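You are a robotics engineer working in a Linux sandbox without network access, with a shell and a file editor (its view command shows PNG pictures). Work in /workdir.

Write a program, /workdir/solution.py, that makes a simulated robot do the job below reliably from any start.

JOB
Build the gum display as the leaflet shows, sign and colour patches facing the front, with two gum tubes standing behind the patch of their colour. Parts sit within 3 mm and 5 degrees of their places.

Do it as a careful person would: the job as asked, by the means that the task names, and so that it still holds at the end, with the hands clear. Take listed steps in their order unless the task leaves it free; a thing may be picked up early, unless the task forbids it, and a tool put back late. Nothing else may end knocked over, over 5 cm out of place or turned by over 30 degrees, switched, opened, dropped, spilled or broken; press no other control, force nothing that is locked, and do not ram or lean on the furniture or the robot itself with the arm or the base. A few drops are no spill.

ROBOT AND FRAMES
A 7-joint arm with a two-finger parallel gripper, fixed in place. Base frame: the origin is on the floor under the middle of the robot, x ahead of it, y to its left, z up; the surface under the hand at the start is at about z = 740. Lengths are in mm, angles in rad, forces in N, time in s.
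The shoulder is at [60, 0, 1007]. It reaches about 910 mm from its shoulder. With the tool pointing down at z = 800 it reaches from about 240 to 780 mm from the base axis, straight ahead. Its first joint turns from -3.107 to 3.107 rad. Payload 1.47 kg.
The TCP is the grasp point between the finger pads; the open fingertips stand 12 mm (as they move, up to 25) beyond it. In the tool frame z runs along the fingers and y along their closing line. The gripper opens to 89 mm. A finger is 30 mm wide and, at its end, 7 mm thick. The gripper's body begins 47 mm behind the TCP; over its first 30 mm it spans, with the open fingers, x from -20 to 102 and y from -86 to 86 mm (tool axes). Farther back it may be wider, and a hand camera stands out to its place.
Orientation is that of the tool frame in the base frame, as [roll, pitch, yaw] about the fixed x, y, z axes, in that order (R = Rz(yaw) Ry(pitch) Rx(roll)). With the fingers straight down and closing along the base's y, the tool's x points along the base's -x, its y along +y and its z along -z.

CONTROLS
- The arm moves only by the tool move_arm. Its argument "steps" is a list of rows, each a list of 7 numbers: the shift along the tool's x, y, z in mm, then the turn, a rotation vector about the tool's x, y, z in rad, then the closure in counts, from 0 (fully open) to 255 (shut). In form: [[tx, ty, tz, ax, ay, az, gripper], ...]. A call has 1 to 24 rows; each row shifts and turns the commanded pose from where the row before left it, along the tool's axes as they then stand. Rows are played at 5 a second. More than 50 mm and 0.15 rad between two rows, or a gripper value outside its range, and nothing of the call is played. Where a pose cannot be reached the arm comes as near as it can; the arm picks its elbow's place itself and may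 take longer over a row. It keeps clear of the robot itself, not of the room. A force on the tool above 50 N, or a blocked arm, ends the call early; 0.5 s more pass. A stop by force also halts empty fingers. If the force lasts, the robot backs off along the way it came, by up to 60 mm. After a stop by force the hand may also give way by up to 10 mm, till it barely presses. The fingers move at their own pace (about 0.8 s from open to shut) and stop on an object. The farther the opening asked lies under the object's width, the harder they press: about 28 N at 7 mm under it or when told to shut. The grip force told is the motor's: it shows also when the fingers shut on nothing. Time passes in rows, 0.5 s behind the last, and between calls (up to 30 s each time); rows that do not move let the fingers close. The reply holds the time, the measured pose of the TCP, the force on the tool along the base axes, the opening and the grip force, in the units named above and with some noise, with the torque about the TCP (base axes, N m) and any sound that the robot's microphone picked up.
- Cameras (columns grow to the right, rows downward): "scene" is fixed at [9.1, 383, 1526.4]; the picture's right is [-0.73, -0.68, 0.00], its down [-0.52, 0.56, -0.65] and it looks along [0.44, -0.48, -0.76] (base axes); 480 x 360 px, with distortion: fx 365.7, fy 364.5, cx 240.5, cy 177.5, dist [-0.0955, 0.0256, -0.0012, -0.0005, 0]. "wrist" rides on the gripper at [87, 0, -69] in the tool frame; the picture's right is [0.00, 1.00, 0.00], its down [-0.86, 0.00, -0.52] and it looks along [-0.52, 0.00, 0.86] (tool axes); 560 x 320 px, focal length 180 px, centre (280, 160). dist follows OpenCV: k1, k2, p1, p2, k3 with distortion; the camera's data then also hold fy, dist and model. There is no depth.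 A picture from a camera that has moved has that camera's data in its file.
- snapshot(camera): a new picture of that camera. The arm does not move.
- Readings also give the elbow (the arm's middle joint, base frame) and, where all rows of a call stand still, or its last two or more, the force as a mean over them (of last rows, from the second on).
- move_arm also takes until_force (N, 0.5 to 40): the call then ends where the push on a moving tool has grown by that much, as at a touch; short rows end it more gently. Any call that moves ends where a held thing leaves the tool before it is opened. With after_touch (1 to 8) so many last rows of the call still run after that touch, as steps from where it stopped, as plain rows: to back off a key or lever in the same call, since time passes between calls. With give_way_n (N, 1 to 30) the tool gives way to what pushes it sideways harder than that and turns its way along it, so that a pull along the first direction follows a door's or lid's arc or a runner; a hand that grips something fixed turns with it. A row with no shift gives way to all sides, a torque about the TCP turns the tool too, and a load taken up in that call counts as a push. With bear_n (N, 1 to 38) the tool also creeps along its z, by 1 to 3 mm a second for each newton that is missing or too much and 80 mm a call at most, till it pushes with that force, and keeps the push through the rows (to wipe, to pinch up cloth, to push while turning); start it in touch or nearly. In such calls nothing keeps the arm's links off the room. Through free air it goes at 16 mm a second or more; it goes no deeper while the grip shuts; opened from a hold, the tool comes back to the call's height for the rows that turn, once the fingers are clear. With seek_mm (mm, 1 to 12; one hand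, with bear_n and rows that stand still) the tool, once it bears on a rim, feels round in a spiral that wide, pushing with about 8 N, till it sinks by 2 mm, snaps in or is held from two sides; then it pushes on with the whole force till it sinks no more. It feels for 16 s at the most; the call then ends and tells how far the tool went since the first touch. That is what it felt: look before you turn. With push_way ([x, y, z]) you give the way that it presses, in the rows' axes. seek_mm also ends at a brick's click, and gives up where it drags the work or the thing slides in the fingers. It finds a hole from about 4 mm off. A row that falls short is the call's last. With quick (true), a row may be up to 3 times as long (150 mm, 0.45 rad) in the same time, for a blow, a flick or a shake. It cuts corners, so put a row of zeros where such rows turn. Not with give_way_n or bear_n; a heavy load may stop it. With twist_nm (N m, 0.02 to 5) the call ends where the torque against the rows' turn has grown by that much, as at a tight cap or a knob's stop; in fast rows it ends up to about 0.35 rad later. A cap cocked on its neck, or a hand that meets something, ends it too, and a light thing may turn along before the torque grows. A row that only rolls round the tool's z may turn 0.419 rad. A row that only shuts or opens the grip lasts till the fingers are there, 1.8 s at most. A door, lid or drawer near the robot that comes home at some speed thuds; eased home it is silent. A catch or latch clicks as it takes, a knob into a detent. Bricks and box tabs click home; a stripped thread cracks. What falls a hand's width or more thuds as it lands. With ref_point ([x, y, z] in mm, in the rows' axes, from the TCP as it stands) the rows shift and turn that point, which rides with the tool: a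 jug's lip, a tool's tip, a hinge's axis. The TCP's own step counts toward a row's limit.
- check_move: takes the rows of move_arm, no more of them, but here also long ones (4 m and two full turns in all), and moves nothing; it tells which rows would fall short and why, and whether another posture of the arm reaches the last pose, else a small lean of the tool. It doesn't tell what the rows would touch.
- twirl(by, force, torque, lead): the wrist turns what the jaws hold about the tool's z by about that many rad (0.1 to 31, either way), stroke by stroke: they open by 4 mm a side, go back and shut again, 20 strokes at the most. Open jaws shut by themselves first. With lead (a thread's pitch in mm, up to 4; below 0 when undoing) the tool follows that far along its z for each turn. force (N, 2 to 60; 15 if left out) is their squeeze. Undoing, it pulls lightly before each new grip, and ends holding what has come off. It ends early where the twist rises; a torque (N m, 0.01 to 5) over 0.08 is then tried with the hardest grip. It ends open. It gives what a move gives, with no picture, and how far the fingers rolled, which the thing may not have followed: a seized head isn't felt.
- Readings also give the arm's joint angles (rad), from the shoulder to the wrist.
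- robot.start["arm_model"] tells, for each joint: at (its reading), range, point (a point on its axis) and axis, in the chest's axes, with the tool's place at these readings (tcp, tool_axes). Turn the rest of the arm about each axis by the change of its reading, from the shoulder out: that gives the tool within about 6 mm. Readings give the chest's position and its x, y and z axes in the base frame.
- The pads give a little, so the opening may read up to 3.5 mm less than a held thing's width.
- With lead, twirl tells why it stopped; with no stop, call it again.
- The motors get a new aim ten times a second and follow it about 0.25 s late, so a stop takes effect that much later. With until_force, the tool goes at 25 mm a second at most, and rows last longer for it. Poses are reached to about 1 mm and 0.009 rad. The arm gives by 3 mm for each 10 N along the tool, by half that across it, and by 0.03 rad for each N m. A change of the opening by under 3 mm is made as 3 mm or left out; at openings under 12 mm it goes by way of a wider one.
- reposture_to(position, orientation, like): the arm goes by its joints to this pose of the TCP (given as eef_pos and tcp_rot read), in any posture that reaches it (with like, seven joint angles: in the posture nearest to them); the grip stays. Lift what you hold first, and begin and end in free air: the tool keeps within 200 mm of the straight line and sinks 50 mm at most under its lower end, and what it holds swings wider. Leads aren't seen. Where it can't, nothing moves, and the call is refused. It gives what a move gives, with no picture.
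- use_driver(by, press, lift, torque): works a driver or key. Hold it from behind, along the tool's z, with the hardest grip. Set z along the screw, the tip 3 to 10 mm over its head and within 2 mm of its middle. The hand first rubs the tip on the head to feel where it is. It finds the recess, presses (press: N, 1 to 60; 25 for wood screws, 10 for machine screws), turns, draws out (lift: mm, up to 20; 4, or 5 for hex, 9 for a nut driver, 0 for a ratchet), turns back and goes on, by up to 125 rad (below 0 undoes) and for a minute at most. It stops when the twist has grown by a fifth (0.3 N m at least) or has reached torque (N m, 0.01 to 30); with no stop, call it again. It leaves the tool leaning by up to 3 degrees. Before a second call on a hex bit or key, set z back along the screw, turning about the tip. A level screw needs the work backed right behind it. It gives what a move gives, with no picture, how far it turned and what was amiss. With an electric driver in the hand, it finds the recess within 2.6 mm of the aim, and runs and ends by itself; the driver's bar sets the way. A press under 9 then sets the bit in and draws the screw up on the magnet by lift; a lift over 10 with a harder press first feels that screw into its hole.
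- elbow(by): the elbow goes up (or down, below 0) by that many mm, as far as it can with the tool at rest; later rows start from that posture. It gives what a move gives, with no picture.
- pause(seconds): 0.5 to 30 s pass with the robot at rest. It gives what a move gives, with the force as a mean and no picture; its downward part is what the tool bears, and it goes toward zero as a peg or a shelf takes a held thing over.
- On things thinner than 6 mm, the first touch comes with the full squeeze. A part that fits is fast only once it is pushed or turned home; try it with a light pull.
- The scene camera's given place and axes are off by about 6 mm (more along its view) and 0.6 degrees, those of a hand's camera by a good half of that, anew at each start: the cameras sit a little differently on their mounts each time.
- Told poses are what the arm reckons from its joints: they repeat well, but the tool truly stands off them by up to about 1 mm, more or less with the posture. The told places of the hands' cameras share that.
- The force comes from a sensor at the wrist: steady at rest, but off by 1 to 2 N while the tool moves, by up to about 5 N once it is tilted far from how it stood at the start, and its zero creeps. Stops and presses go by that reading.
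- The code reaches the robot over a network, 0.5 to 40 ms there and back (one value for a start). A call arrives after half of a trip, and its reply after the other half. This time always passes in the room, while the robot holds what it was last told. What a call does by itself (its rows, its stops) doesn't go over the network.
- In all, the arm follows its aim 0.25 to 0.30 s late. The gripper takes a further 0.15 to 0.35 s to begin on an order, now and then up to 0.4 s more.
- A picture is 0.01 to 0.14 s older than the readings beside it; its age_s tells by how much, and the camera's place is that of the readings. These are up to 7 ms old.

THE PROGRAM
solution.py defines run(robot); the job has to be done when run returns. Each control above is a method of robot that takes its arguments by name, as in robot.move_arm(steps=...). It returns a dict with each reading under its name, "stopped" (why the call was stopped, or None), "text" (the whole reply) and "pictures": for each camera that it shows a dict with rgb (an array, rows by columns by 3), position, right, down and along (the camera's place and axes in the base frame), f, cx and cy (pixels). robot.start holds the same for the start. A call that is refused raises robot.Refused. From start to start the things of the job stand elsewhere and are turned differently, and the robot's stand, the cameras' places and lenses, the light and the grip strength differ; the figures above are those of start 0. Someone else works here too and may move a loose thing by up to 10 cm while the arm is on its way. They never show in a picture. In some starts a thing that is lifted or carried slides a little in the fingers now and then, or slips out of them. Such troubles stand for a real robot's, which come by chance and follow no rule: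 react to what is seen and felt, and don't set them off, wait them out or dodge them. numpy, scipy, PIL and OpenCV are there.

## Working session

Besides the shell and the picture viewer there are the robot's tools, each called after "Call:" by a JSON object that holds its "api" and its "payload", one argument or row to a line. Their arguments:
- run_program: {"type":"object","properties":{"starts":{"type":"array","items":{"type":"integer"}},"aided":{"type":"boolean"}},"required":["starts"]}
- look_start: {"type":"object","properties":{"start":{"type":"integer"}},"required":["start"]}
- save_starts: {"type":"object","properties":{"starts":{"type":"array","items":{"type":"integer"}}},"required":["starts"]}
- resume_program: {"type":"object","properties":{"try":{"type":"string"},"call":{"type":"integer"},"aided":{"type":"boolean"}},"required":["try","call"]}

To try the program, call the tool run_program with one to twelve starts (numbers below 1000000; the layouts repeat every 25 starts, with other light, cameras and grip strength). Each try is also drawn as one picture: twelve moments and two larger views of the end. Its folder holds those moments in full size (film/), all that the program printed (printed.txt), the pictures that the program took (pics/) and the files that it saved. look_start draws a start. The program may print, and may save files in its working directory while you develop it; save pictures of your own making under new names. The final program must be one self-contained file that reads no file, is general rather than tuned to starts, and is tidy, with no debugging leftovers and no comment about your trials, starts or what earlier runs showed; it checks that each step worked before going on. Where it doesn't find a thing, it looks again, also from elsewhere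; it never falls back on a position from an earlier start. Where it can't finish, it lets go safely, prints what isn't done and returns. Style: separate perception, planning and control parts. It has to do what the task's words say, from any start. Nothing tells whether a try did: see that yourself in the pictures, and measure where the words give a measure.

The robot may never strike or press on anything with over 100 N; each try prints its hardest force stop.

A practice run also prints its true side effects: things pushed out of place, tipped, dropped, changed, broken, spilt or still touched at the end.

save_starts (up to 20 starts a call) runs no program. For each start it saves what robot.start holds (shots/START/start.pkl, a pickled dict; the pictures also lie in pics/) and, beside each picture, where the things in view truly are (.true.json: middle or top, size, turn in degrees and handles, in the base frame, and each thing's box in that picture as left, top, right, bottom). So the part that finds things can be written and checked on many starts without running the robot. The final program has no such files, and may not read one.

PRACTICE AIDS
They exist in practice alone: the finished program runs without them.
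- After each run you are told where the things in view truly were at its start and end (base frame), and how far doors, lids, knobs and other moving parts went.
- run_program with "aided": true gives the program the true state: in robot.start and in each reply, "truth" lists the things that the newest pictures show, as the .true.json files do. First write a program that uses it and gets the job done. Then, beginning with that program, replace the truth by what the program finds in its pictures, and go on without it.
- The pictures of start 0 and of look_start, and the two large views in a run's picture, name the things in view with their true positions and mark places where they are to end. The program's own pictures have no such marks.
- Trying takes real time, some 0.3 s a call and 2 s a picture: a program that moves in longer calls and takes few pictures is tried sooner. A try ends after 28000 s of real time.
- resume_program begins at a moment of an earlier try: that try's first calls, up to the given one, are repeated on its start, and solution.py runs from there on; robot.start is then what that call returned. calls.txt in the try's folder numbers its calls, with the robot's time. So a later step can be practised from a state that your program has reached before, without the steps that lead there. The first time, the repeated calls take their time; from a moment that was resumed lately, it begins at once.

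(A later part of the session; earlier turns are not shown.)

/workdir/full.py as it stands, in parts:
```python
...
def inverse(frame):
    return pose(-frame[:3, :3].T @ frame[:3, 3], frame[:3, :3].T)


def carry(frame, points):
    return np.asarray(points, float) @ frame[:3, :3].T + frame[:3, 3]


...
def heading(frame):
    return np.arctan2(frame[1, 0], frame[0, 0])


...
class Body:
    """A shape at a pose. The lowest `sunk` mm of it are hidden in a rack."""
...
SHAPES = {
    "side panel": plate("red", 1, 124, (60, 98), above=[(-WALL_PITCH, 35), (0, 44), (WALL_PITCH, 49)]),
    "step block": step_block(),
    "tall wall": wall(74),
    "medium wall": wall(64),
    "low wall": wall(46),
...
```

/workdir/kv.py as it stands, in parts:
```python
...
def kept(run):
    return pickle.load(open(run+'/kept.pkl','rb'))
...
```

Call:
{"api": "run_program", "payload": {
  "starts": [8,11,12,13,14,15],
  "aided": true
}}

```text
start 8: the program ran to its end; ended at 998 s after 623 calls; force stops 0; side effects: none; picture: runs/036_start8/film.png
truly, at the start (base frame, mm): side panel middle [613.0, 281.0, 802.0], turned -45.0 degrees; side panel middle [694.0, 200.0, 802.0], turned -45.0 degrees; step block middle [303.0, 563.0, 763.0], turned -45.0 degrees; low wall middle [193.0, 415.0, 776.0], turned -45.0 degrees; medium wall middle [247.0, 469.0, 785.0], turned -45.0 degrees; tall wall middle [220.0, 442.0, 790.0], turned -45.0 degrees; lane divider middle [586.0, 308.0, 777.0], turned -45.0 degrees; lane divider middle [640.0, 254.0, 777.0], turned -45.0 degrees; lane divider middle [667.0, 227.0, 777.0], turned -45.0 degrees; sign post middle [329.0, 647.0, 820.0], turned -45.0 degrees; sign post middle [385.0, 591.0, 820.0], turned -45.0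 degrees; header sign middle [274.0, 496.0, 789.0], turned -45.0 degrees; teal gum tube middle [499.0, 219.0, 787.0], turned -10.0 degrees; teal gum tube middle [499.0, 123.0, 787.0], turned -61.0 degrees; orange gum tube middle [595.0, 123.0, 787.0], turned 24.0 degrees; orange gum tube middle [385.0, 216.0, 787.0], turned 87.0 degrees
truly, at the end (base frame, mm): side panel middle [548.0, 356.0, 806.0], turned -46.0 degrees; side panel middle [416.0, 493.0, 806.0], turned -46.0 degrees; step block middle [328.0, 587.0, 763.0], turned -45.0 degrees; low wall middle [193.0, 415.0, 776.0], turned -45.0 degrees; medium wall middle [247.0, 469.0, 785.0], turned -45.0 degrees; tall wall middle [220.0, 442.0, 790.0], turned -45.0 degrees; lane divider middle [586.0, 308.0, 777.0], turned -45.0 degrees; lane divider middle [640.0, 254.0, 777.0], turned -45.0 degrees; lane divider middle [667.0, 227.0, 777.0], turned -45.0 degrees; sign post middle [328.0, 647.0, 820.0], turned -45.0 degrees; sign post middle [463.0, 407.0, 838.0], turned -47.0 degrees; header sign middle [274.0, 496.0, 789.0], turned -45.0 degrees; teal gum tube middle [499.0, 220.0, 787.0], turned -10.0 degrees; teal gum tube middle [499.0, 123.0, 787.0], turned -61.0 degrees; orange gum tube middle [595.0, 123.0, 787.0], turned 24.0 degrees; orange gum tube middle [385.0, 216.0, 787.0], turned 87.0 degrees
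side panel: it does not sit in its place
side panel: things had to be moved before it could be taken the right way
side panel: it does not go in
side panel: it does not go in
side panel: things had to be moved before it could be taken the right way
step block: things have been moved
step block: things had to be moved before it could be taken the right way
step block: it slipped out of the fingers
step block: the arm was stopped on its way
step block: the arm was stopped on its way
step block: the arm was stopped on its way
step block: the arm was stopped on its way
step block: the arm was stopped on its way
step block: the arm was stopped on its way
step block: the arm was stopped on its way
step block: the arm was stopped on its way
step block: the arm was stopped on its way
step block: the arm was stopped on its way
step block: the arm was stopped on its way
Not finished: the step block could not be put in place. Not in place: step block, tall wall, medium wall, low wall, lane divider, lane divider, lane divider, sign post, sign post, header sign, teal gum tube, orange gum tube, purple gum tube, white gum tube, teal gum tube, orange gum tube, purple gum tube, white gum tube.

start 11: the program ran to its end; ended at 1029 s after 616 calls; force stops 0; side effects: none; picture: runs/036_start11/film.png
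truly, at the start (base frame, mm): side panel middle [482.0, -285.0, 802.0], turned -90.0 degrees; side panel middle [482.0, -399.0, 802.0], turned -90.0 degrees; step block middle [462.0, 134.0, 763.0], turned -90.0 degrees; low wall middle [280.0, 107.0, 776.0], turned -90.0 degrees; medium wall middle [356.0, 107.0, 785.0], turned -90.0 degrees; tall wall middle [318.0, 107.0, 790.0], turned -90.0 degrees; lane divider middle [482.0, -247.0, 777.0], turned -90.0 degrees; lane divider middle [482.0, -323.0, 777.0], turned -90.0 degrees; lane divider middle [482.0, -361.0, 777.0], turned -90.0 degrees; sign post middle [540.0, 175.0, 820.0], turned -90.0 degrees; sign post middle [540.0, 95.0, 820.0], turned -90.0 degrees; header sign middle [394.0, 107.0, 789.0], turned -90.0 degrees; teal gum tube middle [358.0, -248.0, 787.0], turned -55.0 degrees; teal gum tube middle [290.0, -316.0, 787.0], turned -106.0 degrees; orange gum tube middle [358.0, -384.0, 787.0], turned -21.0 degrees; orange gum tube middle [290.0, -180.0, 787.0], turned -140.0 degrees
truly, at the end (base frame, mm): side panel middle [495.0, -190.0, 806.0], turned -90.0 degrees; side panel middle [494.0, 0.0, 806.0], turned -90.0 degrees; step block middle [518.0, -95.0, 785.0], turned -90.0 degrees; low wall middle [446.0, -95.0, 794.0], turned -90.0 degrees; medium wall middle [495.0, -95.0, 803.0], turned -90.0 degrees; tall wall middle [543.0, -95.0, 808.0], turned -90.0 degrees; lane divider middle [494.0, -47.0, 825.0], turned -90.0 degrees; lane divider middle [494.0, -95.0, 825.0], turned -90.0 degrees; lane divider middle [495.0, -143.0, 825.0], turned -90.0 degrees; sign post middle [571.0, -20.0, 824.0], turned -90.0 degrees; sign post middle [571.0, -170.0, 824.0], turned -90.0 degrees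; header sign middle [571.0, -95.0, 898.0], turned -90.0 degrees; teal gum tube middle [519.0, -24.0, 837.0], turned -6.0 degrees; teal gum tube middle [470.0, -25.0, 809.0], turned -59.0 degrees; orange gum tube middle [471.0, -72.0, 809.0], turned 61.0 degrees; orange gum tube middle [519.0, -72.0, 837.0], turned -66.0 degrees

start 12: the program ran to its end; ended at 1036 s after 616 calls; force stops 0; side effects: none; picture: runs/036_start12/film.png
truly, at the start (base frame, mm): side panel middle [482.0, -285.0, 802.0], turned -90.0 degrees; side panel middle [482.0, -399.0, 802.0], turned -90.0 degrees; step block middle [462.0, 134.0, 763.0], turned -90.0 degrees; low wall middle [280.0, 107.0, 776.0], turned -90.0 degrees; medium wall middle [356.0, 107.0, 785.0], turned -90.0 degrees; tall wall middle [318.0, 107.0, 790.0], turned -90.0 degrees; lane divider middle [482.0, -247.0, 777.0], turned -90.0 degrees; lane divider middle [482.0, -323.0, 777.0], turned -90.0 degrees; lane divider middle [482.0, -361.0, 777.0], turned -90.0 degrees; sign post middle [540.0, 175.0, 820.0], turned -90.0 degrees; sign post middle [540.0, 95.0, 820.0], turned -90.0 degrees; header sign middle [394.0, 107.0, 789.0], turned -90.0 degrees; teal gum tube middle [358.0, -248.0, 787.0], turned -55.0 degrees; teal gum tube middle [290.0, -316.0, 787.0], turned -106.0 degrees; orange gum tube middle [358.0, -384.0, 787.0], turned -21.0 degrees; orange gum tube middle [290.0, -180.0, 787.0], turned -140.0 degrees
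truly, at the end (base frame, mm): side panel middle [495.0, -190.0, 806.0], turned -90.0 degrees; side panel middle [495.0, 0.0, 806.0], turned -90.0 degrees; step block middle [518.0, -95.0, 785.0], turned -90.0 degrees; low wall middle [446.0, -95.0, 794.0], turned -90.0 degrees; medium wall middle [494.0, -96.0, 803.0], turned -90.0 degrees; tall wall middle [542.0, -96.0, 808.0], turned -90.0 degrees; lane divider middle [494.0, -48.0, 825.0], turned -90.0 degrees; lane divider middle [494.0, -96.0, 825.0], turned -90.0 degrees; lane divider middle [494.0, -143.0, 825.0], turned -90.0 degrees; sign post middle [571.0, -20.0, 824.0], turned -90.0 degrees; sign post middle [571.0, -170.0, 824.0], turned -91.0 degrees; header sign middle [571.0, -95.0, 898.0], turned -90.0 degrees; teal gum tube middle [518.0, -25.0, 837.0], turned 23.0 degrees; teal gum tube middle [470.0, -24.0, 809.0], turned -59.0 degrees; orange gum tube middle [469.0, -71.0, 809.0], turned 61.0 degrees; orange gum tube middle [518.0, -71.0, 837.0], turned -65.0 degrees

start 13: the program ran to its end; ended at 1032 s after 620 calls; force stops 0; side effects: none; picture: runs/036_start13/film.png
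truly, at the start (base frame, mm): side panel middle [648.0, 104.0, 802.0], turned -45.0 degrees; side panel middle [729.0, 23.0, 802.0], turned -45.0 degrees; step block middle [338.0, 386.0, 763.0], turned -45.0 degrees; low wall middle [228.0, 238.0, 776.0], turned -45.0 degrees; medium wall middle [282.0, 292.0, 785.0], turned -45.0 degrees; tall wall middle [255.0, 265.0, 790.0], turned -45.0 degrees; lane divider middle [622.0, 131.0, 777.0], turned -45.0 degrees; lane divider middle [675.0, 77.0, 777.0], turned -45.0 degrees; lane divider middle [702.0, 50.0, 777.0], turned -45.0 degrees; sign post middle [364.0, 470.0, 820.0], turned -45.0 degrees; sign post middle [421.0, 414.0, 820.0], turned -45.0 degrees; header sign middle [309.0, 319.0, 789.0], turned -45.0 degrees; teal gum tube middle [526.0, 45.0, 787.0], turned 136.0 degrees; teal gum tube middle [535.0, -54.0, 787.0], turned -61.0 degrees; orange gum tube middle [631.0, -54.0, 787.0], turned 24.0 degrees; orange gum tube middle [438.0, 43.0, 787.0], turned -95.0 degrees
truly, at the end (base frame, mm): side panel middle [590.0, 180.0, 806.0], turned -45.0 degrees; side panel middle [455.0, 314.0, 806.0], turned -45.0 degrees; step block middle [539.0, 264.0, 785.0], turned -45.0 degrees; low wall middle [489.0, 213.0, 794.0], turned -45.0 degrees; medium wall middle [523.0, 247.0, 803.0], turned -45.0 degrees; tall wall middle [557.0, 281.0, 808.0], turned -45.0 degrees; lane divider middle [490.0, 281.0, 825.0], turned -45.0 degrees; lane divider middle [523.0, 248.0, 825.0], turned -45.0 degrees; lane divider middle [557.0, 214.0, 825.0], turned -45.0 degrees; sign post middle [523.0, 354.0, 824.0], turned -45.0 degrees; sign post middle [629.0, 248.0, 824.0], turned -45.0 degrees; header sign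 middle [576.0, 301.0, 898.0], turned -45.0 degrees; teal gum tube middle [490.0, 315.0, 837.0], turned -112.0 degrees; teal gum tube middle [455.0, 280.0, 809.0], turned -11.0 degrees; orange gum tube middle [489.0, 247.0, 809.0], turned 108.0 degrees; orange gum tube middle [523.0, 280.0, 837.0], turned -12.0 degrees

start 14: the program ran to its end; ended at 1201 s after 717 calls; force stops 0; side effects: none; picture: runs/036_start14/film.png
truly, at the start (base frame, mm): side panel middle [578.0, 245.0, 802.0], turned -45.0 degrees; side panel middle [658.0, 165.0, 802.0], turned -45.0 degrees; step block middle [267.0, 528.0, 763.0], turned -45.0 degrees; low wall middle [158.0, 380.0, 776.0], turned -45.0 degrees; medium wall middle [211.0, 433.0, 785.0], turned -45.0 degrees; tall wall middle [184.0, 407.0, 790.0], turned -45.0 degrees; lane divider middle [551.0, 272.0, 777.0], turned -45.0 degrees; lane divider middle [605.0, 219.0, 777.0], turned -45.0 degrees; lane divider middle [631.0, 192.0, 777.0], turned -45.0 degrees; sign post middle [293.0, 612.0, 820.0], turned -45.0 degrees; sign post middle [350.0, 555.0, 820.0], turned -45.0 degrees; header sign middle [238.0, 460.0, 789.0], turned -45.0 degrees; teal gum tube middle [464.0, 184.0, 787.0], turned -10.0 degrees; teal gum tube middle [464.0, 88.0, 787.0], turned -61.0 degrees; orange gum tube middle [560.0, 88.0, 787.0], turned 24.0 degrees; orange gum tube middle [356.0, 198.0, 787.0], turned -28.0 degrees
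truly, at the end (base frame, mm): side panel middle [520.0, 321.0, 806.0], turned -45.0 degrees; side panel middle [386.0, 456.0, 806.0], turned -45.0 degrees; step block middle [469.0, 405.0, 785.0], turned -45.0 degrees; low wall middle [418.0, 355.0, 794.0], turned -45.0 degrees; medium wall middle [453.0, 389.0, 803.0], turned -45.0 degrees; tall wall middle [487.0, 422.0, 808.0], turned -45.0 degrees; lane divider middle [419.0, 423.0, 825.0], turned -45.0 degrees; lane divider middle [453.0, 389.0, 825.0], turned -45.0 degrees; lane divider middle [486.0, 355.0, 825.0], turned -45.0 degrees; sign post middle [453.0, 495.0, 824.0], turned -45.0 degrees; sign post middle [559.0, 389.0, 824.0], turned -45.0 degrees; header sign middle [506.0, 443.0, 898.0], turned -45.0 degrees; teal gum tube middle [419.0, 456.0, 837.0], turned 56.0 degrees; teal gum tube middle [385.0, 422.0, 809.0], turned -27.0 degrees; orange gum tube middle [418.0, 388.0, 809.0], turned 94.0 degrees; orange gum tube middle [453.0, 422.0, 837.0], turned 31.0 degrees
medium wall: it slipped out of the fingers
white gum tube: it slipped out of the fingers
white gum tube: it slipped out of the fingers

start 15: the program ran to its end; ended at 1318 s after 841 calls; force stops 0; side effects: none; picture: runs/036_start15/film.png
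truly, at the start (base frame, mm): side panel middle [648.0, 104.0, 802.0], turned -45.0 degrees; side panel middle [729.0, 23.0, 802.0], turned -45.0 degrees; step block middle [338.0, 386.0, 763.0], turned -45.0 degrees; low wall middle [228.0, 238.0, 776.0], turned -45.0 degrees; medium wall middle [282.0, 292.0, 785.0], turned -45.0 degrees; tall wall middle [255.0, 265.0, 790.0], turned -45.0 degrees; lane divider middle [622.0, 131.0, 777.0], turned -45.0 degrees; lane divider middle [675.0, 77.0, 777.0], turned -45.0 degrees; lane divider middle [702.0, 50.0, 777.0], turned -45.0 degrees; sign post middle [364.0, 470.0, 820.0], turned -45.0 degrees; sign post middle [421.0, 414.0, 820.0], turned -45.0 degrees; header sign middle [309.0, 319.0, 789.0], turned -45.0 degrees; teal gum tube middle [535.0, 42.0, 787.0], turned -10.0 degrees; teal gum tube middle [535.0, -54.0, 787.0], turned -61.0 degrees; orange gum tube middle [631.0, -54.0, 787.0], turned 24.0 degrees; orange gum tube middle [438.0, 42.0, 787.0], turned -95.0 degrees
truly, at the end (base frame, mm): side panel middle [591.0, 181.0, 806.0], turned -45.0 degrees; side panel middle [456.0, 315.0, 806.0], turned -45.0 degrees; step block middle [540.0, 264.0, 785.0], turned -45.0 degrees; low wall middle [490.0, 214.0, 794.0], turned -45.0 degrees; medium wall middle [524.0, 248.0, 803.0], turned -45.0 degrees; tall wall middle [558.0, 282.0, 808.0], turned -45.0 degrees; lane divider middle [490.0, 281.0, 825.0], turned -45.0 degrees; lane divider middle [524.0, 248.0, 825.0], turned -45.0 degrees; lane divider middle [557.0, 214.0, 825.0], turned -45.0 degrees; sign post middle [524.0, 354.0, 824.0], turned -45.0 degrees; sign post middle [630.0, 248.0, 824.0], turned -45.0 degrees; header sign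 middle [305.0, 334.0, 858.0], turned -135.0 degrees; teal gum tube middle [535.0, 42.0, 787.0], turned -10.0 degrees; teal gum tube middle [535.0, -54.0, 787.0], turned -61.0 degrees; orange gum tube middle [631.0, -54.0, 787.0], turned 24.0 degrees; orange gum tube middle [438.0, 42.0, 787.0], turned -95.0 degrees
header sign: it does not sit in its place
header sign: things had to be moved before it could be taken the right way
header sign: it does not sit in its place
header sign: things had to be moved before it could be taken the right way
header sign: the fingers did not close on it
header sign: things had to be moved before it could be taken the right way
header sign: the fingers did not close on it
header sign: the arm was stopped on its way
header sign: the arm was stopped on its way
header sign: the arm was stopped on its way
header sign: the arm was stopped on its way
header sign: the arm was stopped on its way
header sign: the arm was stopped on its way
header sign: the arm was stopped on its way
Not finished: the header sign could not be put in place. Not in place: header sign, teal gum tube, orange gum tube, purple gum tube, white gum tube, teal gum tube, orange gum tube, purple gum tube, white gum tube.
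```

```bash
cd /workdir; python3 rs.py runs/036_start{8,11,12,13,14,15} | cut -c1-1500; grep -n "=====" runs/036_start8/log.txt; awk '/===== side panel/{n++} n>=1' runs/036_start8/log.txt | grep -v "^    \(guess\|fallen\)" | head -120 | cut -c1-220
```

```text
## runs/036_start8 side panel: it does not sit in its place | side panel: things had to be moved before it could be taken the right way | side panel: it does not go in | side panel: it does not go in | side panel: things had to be moved before it could be taken the right way | step block: things have been moved | step block: things had to be moved before it could be taken the right way | step block: it slipped out of the fingers | step block: the arm was stopped on its way | step block: the arm was stopped on its 
 |panel@61 SLID3.5 SLID3.5 g5.9 PRESS True 3.43 SETBACK it does not sit in its place F(-6,-95,-6|0,6,0) SETBACK things had to be moved before it could be taken the  F(-11,-191,-18|0,0,0) g6.6 SEEK6.6(-3.6,2.4) g6.7 SEEK6.9(-4.6,1.2) g6.3 SEEK6.2(-9.7,-0.4) SETBACK it does not go in g5.0 F(-13,-188,-18|0,0,-1) D(-4.4,3.1,-27)0.94 g11.1 SEEK11.2(-8.0,-0.7) SLID2.8 SLID2.8 D(-2.2,0.8,-12)0.89 g9.3 SLID2.5 SEEK8.6(-2.5,1.3) SLID2.5 g8.4 SLID2.5 SEEK7.8(-6.2,-2.0) SETBACK it does not go in g8.6 SLID5.5 F(-14,-192,-11|0,6,2) SETBACK things had to be moved before it could be taken the  F(-4,-192,-18|0,0,2) SLID3.8 SLID3.8 D(-0.1,2.3,7)0.93 PRESS True 0.73  |panel@485  |step block@518 gone step block [301.53 560.23 750.36] F(2,225,-22|-0,0,2) SETBACK things have been moved SETBACK things had to be moved before it could be taken the  F(-25,1,-0|-0,-0,-1) DROPPED at [ 325. 644.1 1017.4] from [328.6 646.92 754.33] F(44,268,-6|0,0,4) SETBACK the arm was stopped on its way SETBACK the arm was stopped on its way SETBACK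 the arm was stopped on its way SETBACK the arm was stopped on its way SETBACK the arm was stopped on its way SETBACK the arm was stopped on its way SETBACK the arm was stopped on its way SETBACK the arm was stopped on its way SETBACK the arm was stopped on its way SETBACK the arm was stopped on its way SETBACK the arm was stopped on its way
## runs/036_start11 
 |panel@61  |panel@96  |step block@129  |tall wall@154  |medium wall@175  |low wall@196  |divider@227  |divider@253  |divider@274  |sign post@295  |sign post@318 SLID14.0 SLID14.0 PRESS True 0.27  |header sign@351  |teal@383 p(1.0,-0.2)0.77  |orange@409 p(0.9,-0.1)0.51  |purple@437 p(0.5,0.1)0.53  |white@461  |teal@485  |orange@509  |purple@535  |white@562 g5.4  |header sign@586 p(-0.1,1.2)0.92  |teal@590  |orange@594  |purple@597 p(0.3,0.0)0.58  |white@600  |teal@603  |orange@606  |purple@609  |white@612
## runs/036_start12 
 |panel@61  |panel@91  |step block@123 D(0.2,0.8,0)0.52  |tall wall@148  |medium wall@170 g29.2 SEEK-0.3(1.3,-0.9) D(0.1,-0.2,1)0.65  |low wall@197 D(0.4,0.4,-2)0.66  |divider@228 D(-0.1,0.0,-4)0.68  |divider@254 p(-0.4,0.0)0.57  |divider@277  |sign post@301 D(-0.8,0.8,-6)0.69  |sign post@321 D(-1.0,-0.8,14)0.69 D(0.2,-0.7,1)0.67  |header sign@346 p(0.2,0.2)0.60  |teal@378 D(1.4,0.5,-3)0.66  |orange@403 D(-0.5,0.7,-5)0.65 D(0.3,-0.2,7)0.69  |purple@427 D(-0.5,0.3,-2)0.68  |white@456 g-2.4 D(-0.3,0.1,-3)0.68 p(-0.3,-0.1)0.59  |teal@481 D(0.9,-0.5,-6)0.67 p(1.0,0.7)0.92  |orange@505 D(-0.1,0.3,-2)0.65  |purple@529 D(0.5,0.2,-1)0.69 D(-0.3,-0.2,2)0.68  |white@553 D(0.0,-0.0,1)0.67  |header sign@580 p(0.1,0.3)0.54  |teal@584 D(2.0,0.6,-5)0.62  |orange@589 D(-0.2,-0.1,4)0.63  |purple@592 D(0.3,0.4,2)0.66 p(0.3,0.4)0.47 PRESS True -0.79  |white@600 D(-0.5,-0.1,1)0.65  |teal@603  |orange@606 p(-1.1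,0.2)0.87  |purple@609 D(-0.2,0.0,3)0.69  |white@612 D(0.1,0.1,-1)0.69
## runs/036_start13 
 |panel@61  |panel@95  |step block@131 D(-0.2,0.7,1)0.61  |tall wall@156  |medium wall@177  |low wall@198 g25.5 SEEK-0.1(2.1,1.7)  |divider@228  |divider@249 g22.5 SEEK-0.2(-0.6,0.2)  |divider@272 D(-0.5,0.2,3)0.67  |sign post@293 D(-1.4,0.6,-8)0.63 D(-0.4,0.0,1)0.59  |sign post@313 D(-0.3,-0.7,12)0.62 D(-0.6,-0.7,7)0.54  |header sign@334 D(0.3,-1.3,-12)0.68 D(-1.0,0.8,-1)0.67 p(0.8,0.5)0.56  |teal@365 D(1.0,1.6,4)0.66 D(0.1,-0.8,-1)0.67  |orange@389 D(-0.1,0.5,1)0.69  |purple@413 D(-0.3,0.0,2)0.68 p(1.2,0.0)0.70  |white@440 D(0.3,1.0,-1)0.69 D(0.2,-0.7,2)0.66 p(0.4,0.0)0.58  |teal@465 D(-0.1,0.3,1)0.59 p(-0.3,0.8)0.52  |orange@493 D(0.2,-0.6,1)0.54  |purple@517 D(-0.2,-0.4,3)0.62 p(-1.3,0.2)0.78 SET RIGHT [-1.29 0.16] True D(-0.3,-0.0,0)0.64  |white@561 D(-0.2,-0.1,-1)0.57  |header sign@586 D(-1.9,-0.4,1)0.66 p(-0.4,0.5)0.51  |teal@590 D(2.2,0.2,-2)0.71 p(0.2,0.1)0.42 PRESS True 0.58  |orange@598 D(-0.4,-0.2,1)0.65  |purple@601 p(1.1,0.2)0.69  |white@604 D(-0.2,-0.2,-2)0.67 p(1.1,0.4)0.56  |teal@607 D(-0.1,0.0,4)0.62  |orange@610 D(0.1,-0.1,-0)0.61  |purple@613 D(-0.1,0.1,-1)0.62  |white@616 D(0.1,0.6,-1)0.61
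## runs/036_start14 medium wall: it slipped out of the fingers | white gum tube: it slipped out of the fingers | white gum tube: it slipped out of the fingers
 |panel@61 D(-0.2,0.6,1)0.68  |panel@97 SLID4.0 SLID4.0 PRESS True 2.03  |step block@140  |tall wall@165  |medium wall@191 DROPPED at [225.5 431.1 946.9] from [211.37 433.61 751.94] F(-139,203,-18|0,-0,0)  |low wall@242  |divider@275  |divider@298 g10.8 SLID8.8 p(-0.1,-0.0)0.60 PRESS True 1.18  |divider@326  |sign post@353  |sign post@374  |header sign@394  |teal@421 p(0.3,-0.1)0.57  |orange@446  |purple@470 g-3.7 p(0.8,0.3)0.56  |white@497  |teal@522  |orange@547  |purple@572 SLID7.2 SLID7.0 g2.2 p(0.5,-3.0)0.87 SET RIGHT [ 0.53 -2.96] True p(1.2,-0.1)0.85  |white@613 SOUND 623 .124, 0.04] | elbow: [4.0, -72.1, 1290.1] | joints DROPPED at [ 418.3 159. 1055.2] from [415.56 135.55 747.68] F(-205,-153,-22|0,0,-45) SOUND 647 , -0.579] | elbow: [70.0, -13.1, 1304.0] | joints  DROPPED at [ 457.3 247.6 1057.8] from [414.79 135.19 747.52] F(-114,-111,-22|0,-0,-45)  |header sign@687 p(0.0,1.2)0.93  |teal@691  |orange@695  |purple@698  |white@701  |teal@704  |orange@707  |purple@710 p(1.0,-0.3)0.69  |white@713
## runs/036_start15 header sign: it does not sit in its place | header sign: things had to be moved before it could be taken the right way | header sign: it does not sit in its place | header sign: things had to be moved before it could be taken the right way | header sign: the fingers did not close on it | header sign: things had to be moved before it could be taken the right way | header sign: the fingers did not close on it | header sign: the arm was stopped on its way | header sign: the arm was stopped on its w
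 |panel@62 D(0.4,0.7,0)0.64  |panel@93  |step block@124 D(0.1,1.0,0)0.57  |tall wall@149 SLID17.0 SLID16.8 PRESS True 1.19  |medium wall@183  |low wall@209 SLID8.5 SLID8.2 PRESS True 0.92  |divider@246  |divider@268 g22.8 SEEK-0.1(0.3,0.0)  |divider@295 g23.6 SEEK0.2(-0.9,-0.5)  |sign post@317  |sign post@338  |header sign@363 g3.3 p(0.4,-3.2)0.52 PRESS True 4.99 SETBACK it does not sit in its place F(76,-1,96|4,0,-0) SETBACK things had to be moved before it could be taken the  F(-101,199,-18|-0,0,0) g3.1 p(0.4,-1.6)0.50 PRESS True 4.74 SETBACK it does not sit in its place F(76,-2,96|4,0,-0) SETBACK things had to be moved before it could be taken the  F(-109,199,42|-0,-4,0) SETBACK the fingers did not close on it F(-98,199,-3|0,-0,-0) SETBACK things had to be moved before it could be taken the  F(-100,171,87|-90,4,-4) SETBACK the fingers did not close on it F(197,-5,-6|-0,0,-0) SETBACK the arm was stopped on its way SETBACK the arm was stopped on its way SETBACK the arm was stopped on its way SETBACK the arm was stopped on its way SETBACK the arm was stopped on its way SETBACK the arm was stopped on its way SETBACK the arm was stopped on its way
106:===== side panel [  0. -95. -14.] call 61
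565:===== side panel [  0.  95. -14.] call 485
593:===== step block [24.  0.  0.] call 518
===== side panel [  0. -95. -14.] call 61
grasp 63 [ 5.    0.   73.15] width 5.0 from [-0.  0. -1.] to [ 0. -0. -1.] [-0.  0.  1.] [15. 15.]
move error [ 0.45 -1.43 -0.59 -1.24  0.17 -3.92]
   snap 66
   see side panel [ 0.4  -0.18 -0.01  0.91  0.32 -1.42] 0.83 61 63 [0.7  0.98 0.95]
   see teal gum tube [0. 0. 0. 0. 0. 0.] 0.0 0 0 [0.7  0.98 0.95]
   see orange gum tube [-0.93 -0.37 -0.01  0.27 -0.01 -0.  ] 0.9 28 29 [0.86 0.96 0.94]
   see purple gum tube [0. 0. 0. 0. 0. 0.] 0.25 0 2 [0.5  0.25 0.25]
   see white gum tube [-1.45 -0.   -0.01 -0.51 -0.08  0.  ] 0.69 30 40 [0.9  0.63 0.74]
   at grasp [-0.68 -0.5  -0.37  3.16 -0.51 -6.5 ]
   closed 4.8 26.7 [-0.1, -0.2, 0.2]
   snap 70
   held [-0.19  0.51  0.01  4.13 -0.05 -1.52] 0.69 71
   snap 75
   slide 3.5 0.56 0.48
   snap 78
   slide 3.5 0.56 0.48
   display [1.32 0.2  0.  ] -1.33 0.9 320
   held [-0.    0.15 -0.07 -5.29 -0.9   2.92] 0.69 107
   stopped: 82 stopped in row 12: touch [557.4 360.6 850.3] [0.1, -0.2, 1.0] 4.8
   dipped [ -0.43  -0.2  -14.96  -2.49  36.55   3.09] [0.1, -0.2, 1.0] [-0.05, 0.1, 0.01]
   snug -649.57 0.14 [-0.1, 0.2, -0.3]
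   snug -647.8 0.0 [0.0, -0.1, 0.0]
   snug -647.17 0.14 [0.2, -0.1, -0.3]
   snug -646.46 0.21 [0.3, -0.1, -0.2]
   snug -645.19 0.35 [0.3, 0.1, -0.3]
   snug -643.99 0.35 [0.2, 0.2, -1.0]
   snug -643.98 0.5 [0.4, 0.2, -0.7]
   snug -642.93 0.64 [0.5, 0.3, -0.4]
   entered [ -7.43   0.22 -14.16  -0.51  34.55   4.05] [0.6, 0.0, 5.0] [-0.22, 0.29, 0.01]
   stopped: 95 stopped in row 8: touch [557.  359.3 841.2] [-0.4, -0.8, 1.4] 5.1
   gap 5.86 [-0.4, -0.8, 1.4] [-1.63  0.44 -5.86 -4.43  4.56 -2.98]
   opened 13.0 12.9 [ 0.33  0.64  0.38  1.56 -0.27  0.98  0.01]
   snap 99
   display [-0.71 -0.17  0.  ] 1.24 0.93 254
   placed [ 0.72 -0.4  -0.29 -2.48  7.14 -3.56] 0.64 75 [0.4  0.92 0.87]
   stopped: 103 stopped in row 4: touch [559.3 360.9 871.7] [0.2, -0.3, 1.9] 0.0
   PRESS True 3.43
SETBACK it does not sit in its place
   snap 107
   snap 110
   snap 113
   snap 116
    rise 0.75
    tilt 6.17 193 117
found side panel [ -6.24 -94.88  -6.47   0.18   6.17   0.27] [554.48 356.09 814.61]
unwound [0.637, -0.361, 0.07, 2.077, 0.024, 1.421, 0.07] None
grasp 120 [-0.    0.   73.62] width 5.0 from [-0.08 -0.07 -0.99] to [-0.  0. -1.] [ 0. -0.  1.] 
move error [ 0.72 -0.78 -1.16  1.41  2.39 -3.44]
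   snap 123
   see side panel [-1.33  0.35  0.    1.51 -0.43 -2.34] 0.75 89 96 [0.58 0.95 0.92]
   see teal gum tube [ 0.44 -1.31  0.    0.04  0.01 -0.  ] 0.71 12 12 [0.5  0.93 0.93]
   see purple gum tube [-0.33 -0.41 -0.    0.02 -0.07  0.  ] 0.87 53 59 [0.89 0.85 0.89]
   see white gum tube [-1.48 -1.1  -0.01  0.04 -0.3   0.  ] 0.86 25 27 [0.9  0.82 0.9 ]
   at grasp [-0.02 -0.7  -0.61 -0.81 -1.98 -5.02]
   closed 4.8 27.0 [0.6, -0.7, 0.6]
   snap 127
   held [ 0.14  0.79 -0.02  2.68  0.07  3.48] 0.58 65
   snap 132
   held [ 0.03 -0.13 -0.01  1.4   0.11 -3.76] 0.65 71
   line up 0.52
   stopped: 142 stopped in row 5: touch [616.2 282.5 829.5] [-0.3, -0.3, 1.4] 4.8
   gap 0.72 [-0.3, -0.3, 1.4] [ 3.58  0.43 -0.73  1.81  3.98 -0.5 ]
   opened 15.0 14.7 [ 0.46  0.67  0.01  1.5  -0.01  0.98 -0.31]
SETBACK things had to be moved before it could be taken the right way
   snap 148
   snap 151
   snap 154
   snap 157
    rise -0.06
    tilt 0.24 188 188
found side panel [ -10.78 -190.55  -18.      0.      0.      0.16] [614.51 281.14 803.37]
grasp 159 [ 5.    0.   73.15] width 5.0 from [-0. -0. -1.] to [ 0.  0. -1.] [0. 0. 1.] [15. 15.]
   snap 161
   see side panel [-1.05  0.16  0.01  0.61 -0.69 -1.68] 0.72 92 96 [0.5  0.99 0.95]
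   see teal gum tube [0. 0. 0. 0. 0. 0.] 0.0 0 0 [0.5  0.99 0.95]
   see orange gum tube [-0.61 -0.1  -0.01  0.17 -0.04 -0.  ] 0.86 25 27 [0.83 0.91 0.9 ]
   see purple gum tube [ 0.03 -0.01  0.    0.1   0.01  0.  ] 0.47 6 13 [0.5  0.47 0.47]
   see white gum tube [-1.58 -0.2  -0.01 -0.42 -0.11  0.  ] 0.76 29 36 [0.9  0.72 0.79]
   at grasp [ 0.08  0.    0.13  2.2  -2.31 -3.18]
   closed 5.1 26.9 [0.0, -0.4, 0.7]
   snap 165
   held [ 0.8   0.49 -0.   -1.13  0.08  2.28] 0.66 69
   snap 170
   slide 0.0 0.96 0.0
   display [0.38 0.18 0.  ] 0.26 0.92 313
   held [ 0.04  0.13 -0.   -0.47  0.14  0.09] 0.65 83
   stopped: 173 stopped in row 11: touch [558.4 361.9 847.9] [0.2, 0.1, 1.4] 4.8
   dipped [ -0.55  -0.44 -16.51  -3.97  34.54  -1.34] [0.2, 0.1, 1.4] [-0.05, 0.1, -0.01]
   snug -650.64 -0.43 [-0.1, 0.1, -0.4]
   snug -649.23 -0.5 [-0.1, 0.0, 0.0]
   snug -649.23 -0.5 [-0.2, 0.1, 0.2]
   snug -648.31 -0.71 [-0.2, -0.2, 0.0]
   snug -646.9 -0.78 [-0.3, -0.2, -0.2]
   snug -645.77 -0.35 [0.2, -0.1, -0.2]
   snug -644.42 -0.57 [-0.2, 0.0, 0.2]
   snug -644.35 -0.36 [-0.1, 0.2, 0.2]
   entered [ -7.75   0.06 -15.39  -1.97  33.54  -1.38] [0.6, 0.0, 5.5] [-0.27, 0.19, 0.01]
   stopped: 186 stopped in row 8: touch [558.1 360.3 838. ] [-0.3, -0.6, 1.4] 5.1
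   gap 6.61 [-0.3, -0.6, 1.4] [-1.86  0.48 -6.6  -2.    0.54 -2.47]
   snap 187
   slide -1.0 0.21 0.27
   SEEK gap 6.61 [-3.1, 5.9, 7.5] [ -3.61   2.41  -6.6   12.25   8.38 -32.51]
move error [ 3.16 -5.19 -6.91 16.1   7.3  17.54]
   snap 194
   slide -1.0 0.14 0.29
   display [ 0.8  -1.88  0.  ] 12.34 0.96 331
   held [ 0.01  0.2   0.    3.11  0.02 -2.83] 0.34 86
   stopped: 197 stopped in row 21: touch [561.  360.8 839.3] [1.3, -1.1, 0.6] 5.1
   dipped [-0.26  0.32 -7.91 -0.86 42.54 -3.35] [1.3, -1.1, 0.6] [-0.11, -0.02, 0.08]
   snug -650.69 0.07 [1.9, -1.8, 0.1]
   snug -649.63 0.71 [2.3, -1.3, 0.6]
   snug -648.5 0.21 [1.9, -1.6, -0.1]
   snug -646.95 0.42 [2.1, -1.5, 0.5]
   snug -645.81 0.49 [2.2, -1.5, 0.3]
   snug -645.88 0.07 [1.7, -1.6, 0.1]
   snug -644.68 0.92 [2.4, -1.1, 0.8]
   snug -643.06 0.07 [1.9, -1.8, 0.1]
   stopped: 208 stopped in row 6: touch [555.9 355.3 839.6] [1.7, -1.0, 1.7] 5.1
   entered [-7.75  0.56 -8.19 -1.09 41.54 -1.35] [1.7, -1.0, 1.7] [-0.15, 0.14, 0.05]
```

```bash
cd /workdir && cat kv.py t_ov.py; sed -n 1,30p runs/036_start8/log.txt | cut -c1-200; grep -n "^found" runs/036_start8/log.txt | head -20
```

```text
from dv import *
def kept(run):
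    return pickle.load(open(run+'/kept.pkl','rb'))
def state(run,n,K=None):
    K=K or kept(run); k=K[n]
    files=sorted(glob.glob(run+'/pics/*_wrist.png'),key=lambda f:int(f.split('/')[-1].split('_')[0]))[1:]
    pic=loadpic(files[sorted(K).index(n)][:-4])
    v=View(pic,k['tool']@k['mount'],hand(k["tool"],k["opening"],False),k['grey'])
    sh=lambda n: BASE if n=='base' else SHAPES[n]
    built=[Body(a,sh(a),k['display']@p,s) for a,p,s in [('base',np.eye(4),-5)]*(not k['built'] or k['built'][0][0]!='base')+k['built']] if k['display'] is not None else []
    loose=[Body(a,sh(a),p,s) for a,p,s in k['loose']]
    return v,built,loose,k
import sys
from kv import *
run=sys.argv[1]; K=kept(run); x0,y0,x1,y1,z=map(float,sys.argv[2].split(','))
ims=[]
for n in sys.argv[3:]:
    v,b,l,k=state(run,int(n),K)
    im=np.uint8(255*(v.rgb[:,:,::-1]/255)**.7)
    im=cv2.resize(im,None,fx=z,fy=z,interpolation=cv2.INTER_CUBIC)
    B=b+l+([Body(k['held'][0],SHAPES[k['held'][0]],k['tool']@k['held'][1])] if k['held'] else [])+([Body(k['stray'][0],SHAPES[k['stray'][0]],k['stray'][1])] if k['stray'] else [])
    for body in B:
        t=Traces(v,body,[x for x in B if x is not body],2,spacing=5)
        for p in t.places: cv2.circle(im,tuple(np.int32(np.round((p+.5)*z-.5))),1,(255,255,0) if body.shape is not BASE else (255,0,255),-1)
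    im=im[::-1,::-1][int(y0*z):int(y1*z),int(x0*z):int(x1*z)].copy()
    cv2.putText(im,n,(10,30),0,.8,(0,255,255),2); ims.append(im)
grid(ims,3 if len(ims)%3==0 else 2)
unwound [0.394, -0.387, 0.007, 2.101, 0.002, 1.426, 0.054] None
   snap 6
base [(0.98, 164), (0.89, 151), (0.5, 97)]
   snap 9
turns [(0.94, 233), (0.82, 207)]
   snap 12
   snap 15
   snap 18
   snap 21
   snap 24
calibration [-1.19 -0.24  4.58 -3.89  0.48  0.04] rms 0.5
display [488.09 424.03 772.33] 44.56 grey [86.81 88.02 91.45]
   snap 27
   snap 30
   snap 33
   snap 36
   snap 39
   snap 42
   snap 45
   snap 48
   snap 51
   snap 54
move error [-0.04  0.88  1.15 -2.47  2.    2.09]
   snap 58
   snap 61
    sign post [368.57 610.59 754.33] 34.77 0.13 39
    sign post [386.57 589.74 754.43] 45.39 0.67 128
    sign post [330.73 647.09 754.33] 45.32 0.74 172
found sign post [ 44.39 269.35 -17.92  -0.    -0.05   0.76] [330.68 647.07 821.83]
    sign post [368.57 610.59 754.33] 34.77 0.13 39
29:found sign post [ 44.39 269.35 -17.92  -0.    -0.05   0.76] [330.68 647.07 821.83]
33:found sign post [ 43.94 189.3  -17.84   0.01  -0.01   0.83] [386.56 589.74 821.93]
37:found side panel [ -12.02 -304.97  -18.05    0.01    0.      0.06] [693.52 198.3  803.38]
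41:found side panel [ -11.77 -190.6   -17.81    0.04   -0.02    0.18] [613.45 279.94 803.58]
45:found teal gum tube [-135.93 -154.14  -21.96    0.05   -0.03  -44.56] [499.38 218.8  788.44]
49:found orange gum tube [-135.6  -289.82  -22.12    0.02    0.    -44.56] [594.83 122.37 788.32]
53:found purple gum tube [-135.7  -222.04  -22.08    0.04   -0.    -44.56] [547.21 170.59 788.34]
57:found white gum tube [-204.2  -154.53  -22.12    0.04    0.    -44.56] [451.03 170.63 788.29]
61:found teal gum tube [-203.57 -222.87  -22.14    0.03   -0.01  -44.56] [499.43 122.39 788.29]
65:found orange gum tube [-219.28  -76.86  -22.16    0.01   -0.02  -44.56] [385.78 215.4  788.22]
69:found purple gum tube [-203.49 -290.34  -22.12    0.06    0.02  -44.56] [546.85  74.35 788.33]
73:found white gum tube [-136.64  -86.04  -22.05    0.01    0.03  -44.56] [451.12 266.85 788.32]
77:found tall wall [-178.16  200.24  -17.92    0.02   -0.01    0.11] [220.65 441.68 791.38]
81:found header sign [-102.24  201.36  -17.93   -0.01   -0.02   -0.39] [273.94 495.77 790.35]
85:found medium wall [-140.36  200.26  -18.16    0.04   -0.01    0.25] [247.58 468.21 786.14]
89:found lane divider [ -12.82 -266.76  -18.24    0.01    0.      0.28] [666.14 224.97 778.18]
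93:found lane divider [ -12.16 -152.6   -18.09    0.01   -0.03    0.52] [586.49 306.76 778.29]
97:found lane divider [ -13.59 -228.36  -18.18    0.01   -0.01    0.49] [638.64 251.78 778.22]
101:found low wall [-214.79  199.75  -17.71   -0.02   -0.01    0.32] [194.88 415.65 777.59]
105:found step block [-34.17 228.41 -21.9    0.05  -0.01   0.19] [303.48 562.79 764.37]
```

View /workdir/runs/036_start8/film.png

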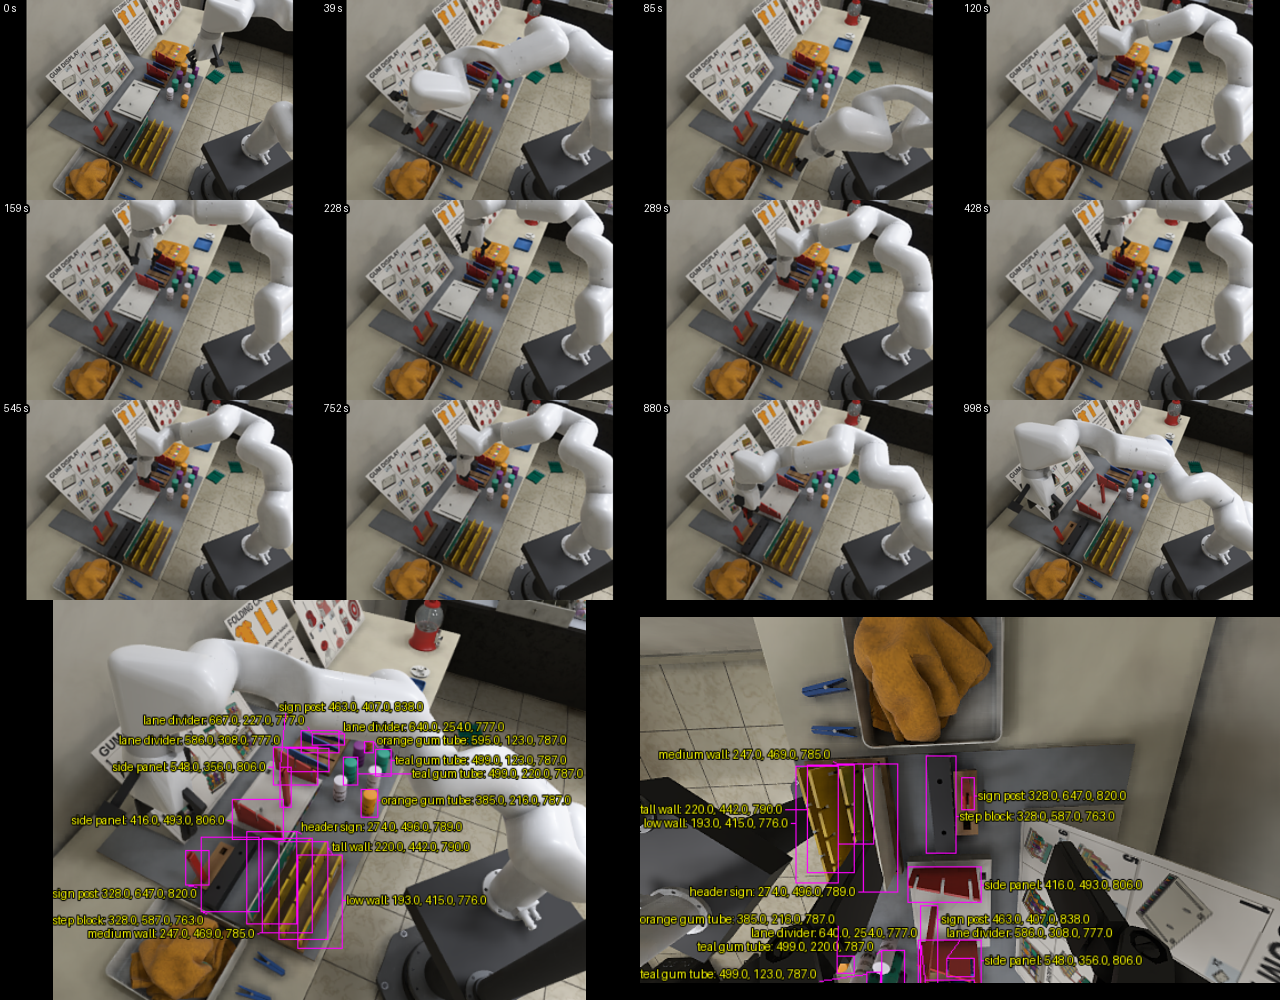

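```bash
cd /workdir && export OMP_NUM_THREADS=1 OPENBLAS_NUM_THREADS=1; python3 t_ov.py runs/036_start8 150,20,410,300,2.4 70 78 99 165 170 187; python3 - <<'E'
from kv import *
K=kept('runs/036_start8')
for n in (66,70,78,99,107,161,165,170,187):
    k=K[n]; print(n, 'disp',k['display'][:3,3],np.degrees(heading(k['display'])))
    for x in k['truth']:
        if x['name'] in('side panel',) or 'base' in x['name']: print('    ',x['name'],x.get('centre'),x.get('turn'),x.get('tilt'), 'in disp',carry(inverse(k['display']),x['centre']) if 'centre' in x else x)
    if k['held']:
        b=Body(k['held'][0],SHAPES[k['held'][0]],k['tool']@k['held'][1]); print('    held est',b.centre,carry(inverse(k['display']),b.centre))
print(K[70]['truth'][0])
E
```

```text
66 disp [488.09 424.03 772.33] 44.56090416817296
     side panel [613.0, 281.0, 802.0] None 0 in disp [ -11.36 -189.57   29.61]
     side panel [694.0, 200.0, 802.0] None 0 in disp [ -10.49 -304.11   29.57]
70 disp [488.09 424.03 772.33] 44.56090416817296
     side panel [613.0, 281.0, 802.0] None 0 in disp [ -11.36 -189.57   29.61]
     side panel [694.0, 200.0, 802.0] None 0 in disp [ -10.49 -304.11   29.57]
78 disp [488.09 424.03 772.33] 44.56090416817296
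     side panel [554.0, 357.0, 828.0] None 1 in disp [ -0.08 -94.02  55.64]
     side panel [694.0, 200.0, 802.0] None 0 in disp [ -10.49 -304.11   29.57]
    held est [554.4  356.58 828.98] [ -0.09 -94.6   56.62]
99 disp [488.98 425.19 772.36] 44.484628852389164
     side panel [554.0, 356.0, 813.0] None 7 in disp [ -2.09 -94.92  40.64]
     side panel [694.0, 200.0, 802.0] None 0 in disp [ -11.52 -304.32   29.64]
107 disp [488.51 424.49 772.36] 44.5555917833772
     side panel [554.0, 356.0, 813.0] None 7 in disp [ -1.38 -94.75  40.64]
     side panel [694.0, 200.0, 802.0] None 0 in disp [ -11.07 -304.13   29.64]
161 disp [488.51 424.49 772.36] 44.5555917833772
     side panel [615.0, 282.0, 802.0] None 0 in disp [  -9.83 -190.28   29.64]
     side panel [694.0, 200.0, 802.0] None 0 in disp [ -11.07 -304.13   29.64]
165 disp [488.51 424.49 772.36] 44.5555917833772
     side panel [615.0, 282.0, 802.0] None 0 in disp [  -9.83 -190.28   29.64]
     side panel [694.0, 200.0, 802.0] None 0 in disp [ -11.07 -304.13   29.64]
170 disp [488.51 424.49 772.36] 44.5555917833772
     side panel [555.0, 358.0, 828.0] None 0 in disp [  0.73 -94.03  55.64]
     side panel [694.0, 200.0, 802.0] None 0 in disp [ -11.07 -304.13   29.64]
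    held est [555.12 356.53 829.08] [ -0.21 -95.16  56.71]
187 disp [488.64 424.86 772.36] 44.57058180887675
     side panel [554.0, 356.0, 813.0] None 7 in disp [ -1.77 -94.93  40.64]
     side panel [694.0, 200.0, 802.0] None 0 in disp [ -11.51 -304.31   29.64]
    held est [554.38 355.53 813.97] [ -1.83 -95.53  41.61]
{'name': 'side panel', 'centre': [613.0, 281.0, 802.0], 'size': [5.0, 124.0, 98.0], 'yaw': -45.0, 'tilt': 0, 'foot_top_z': [753.0, 851.0]}
```

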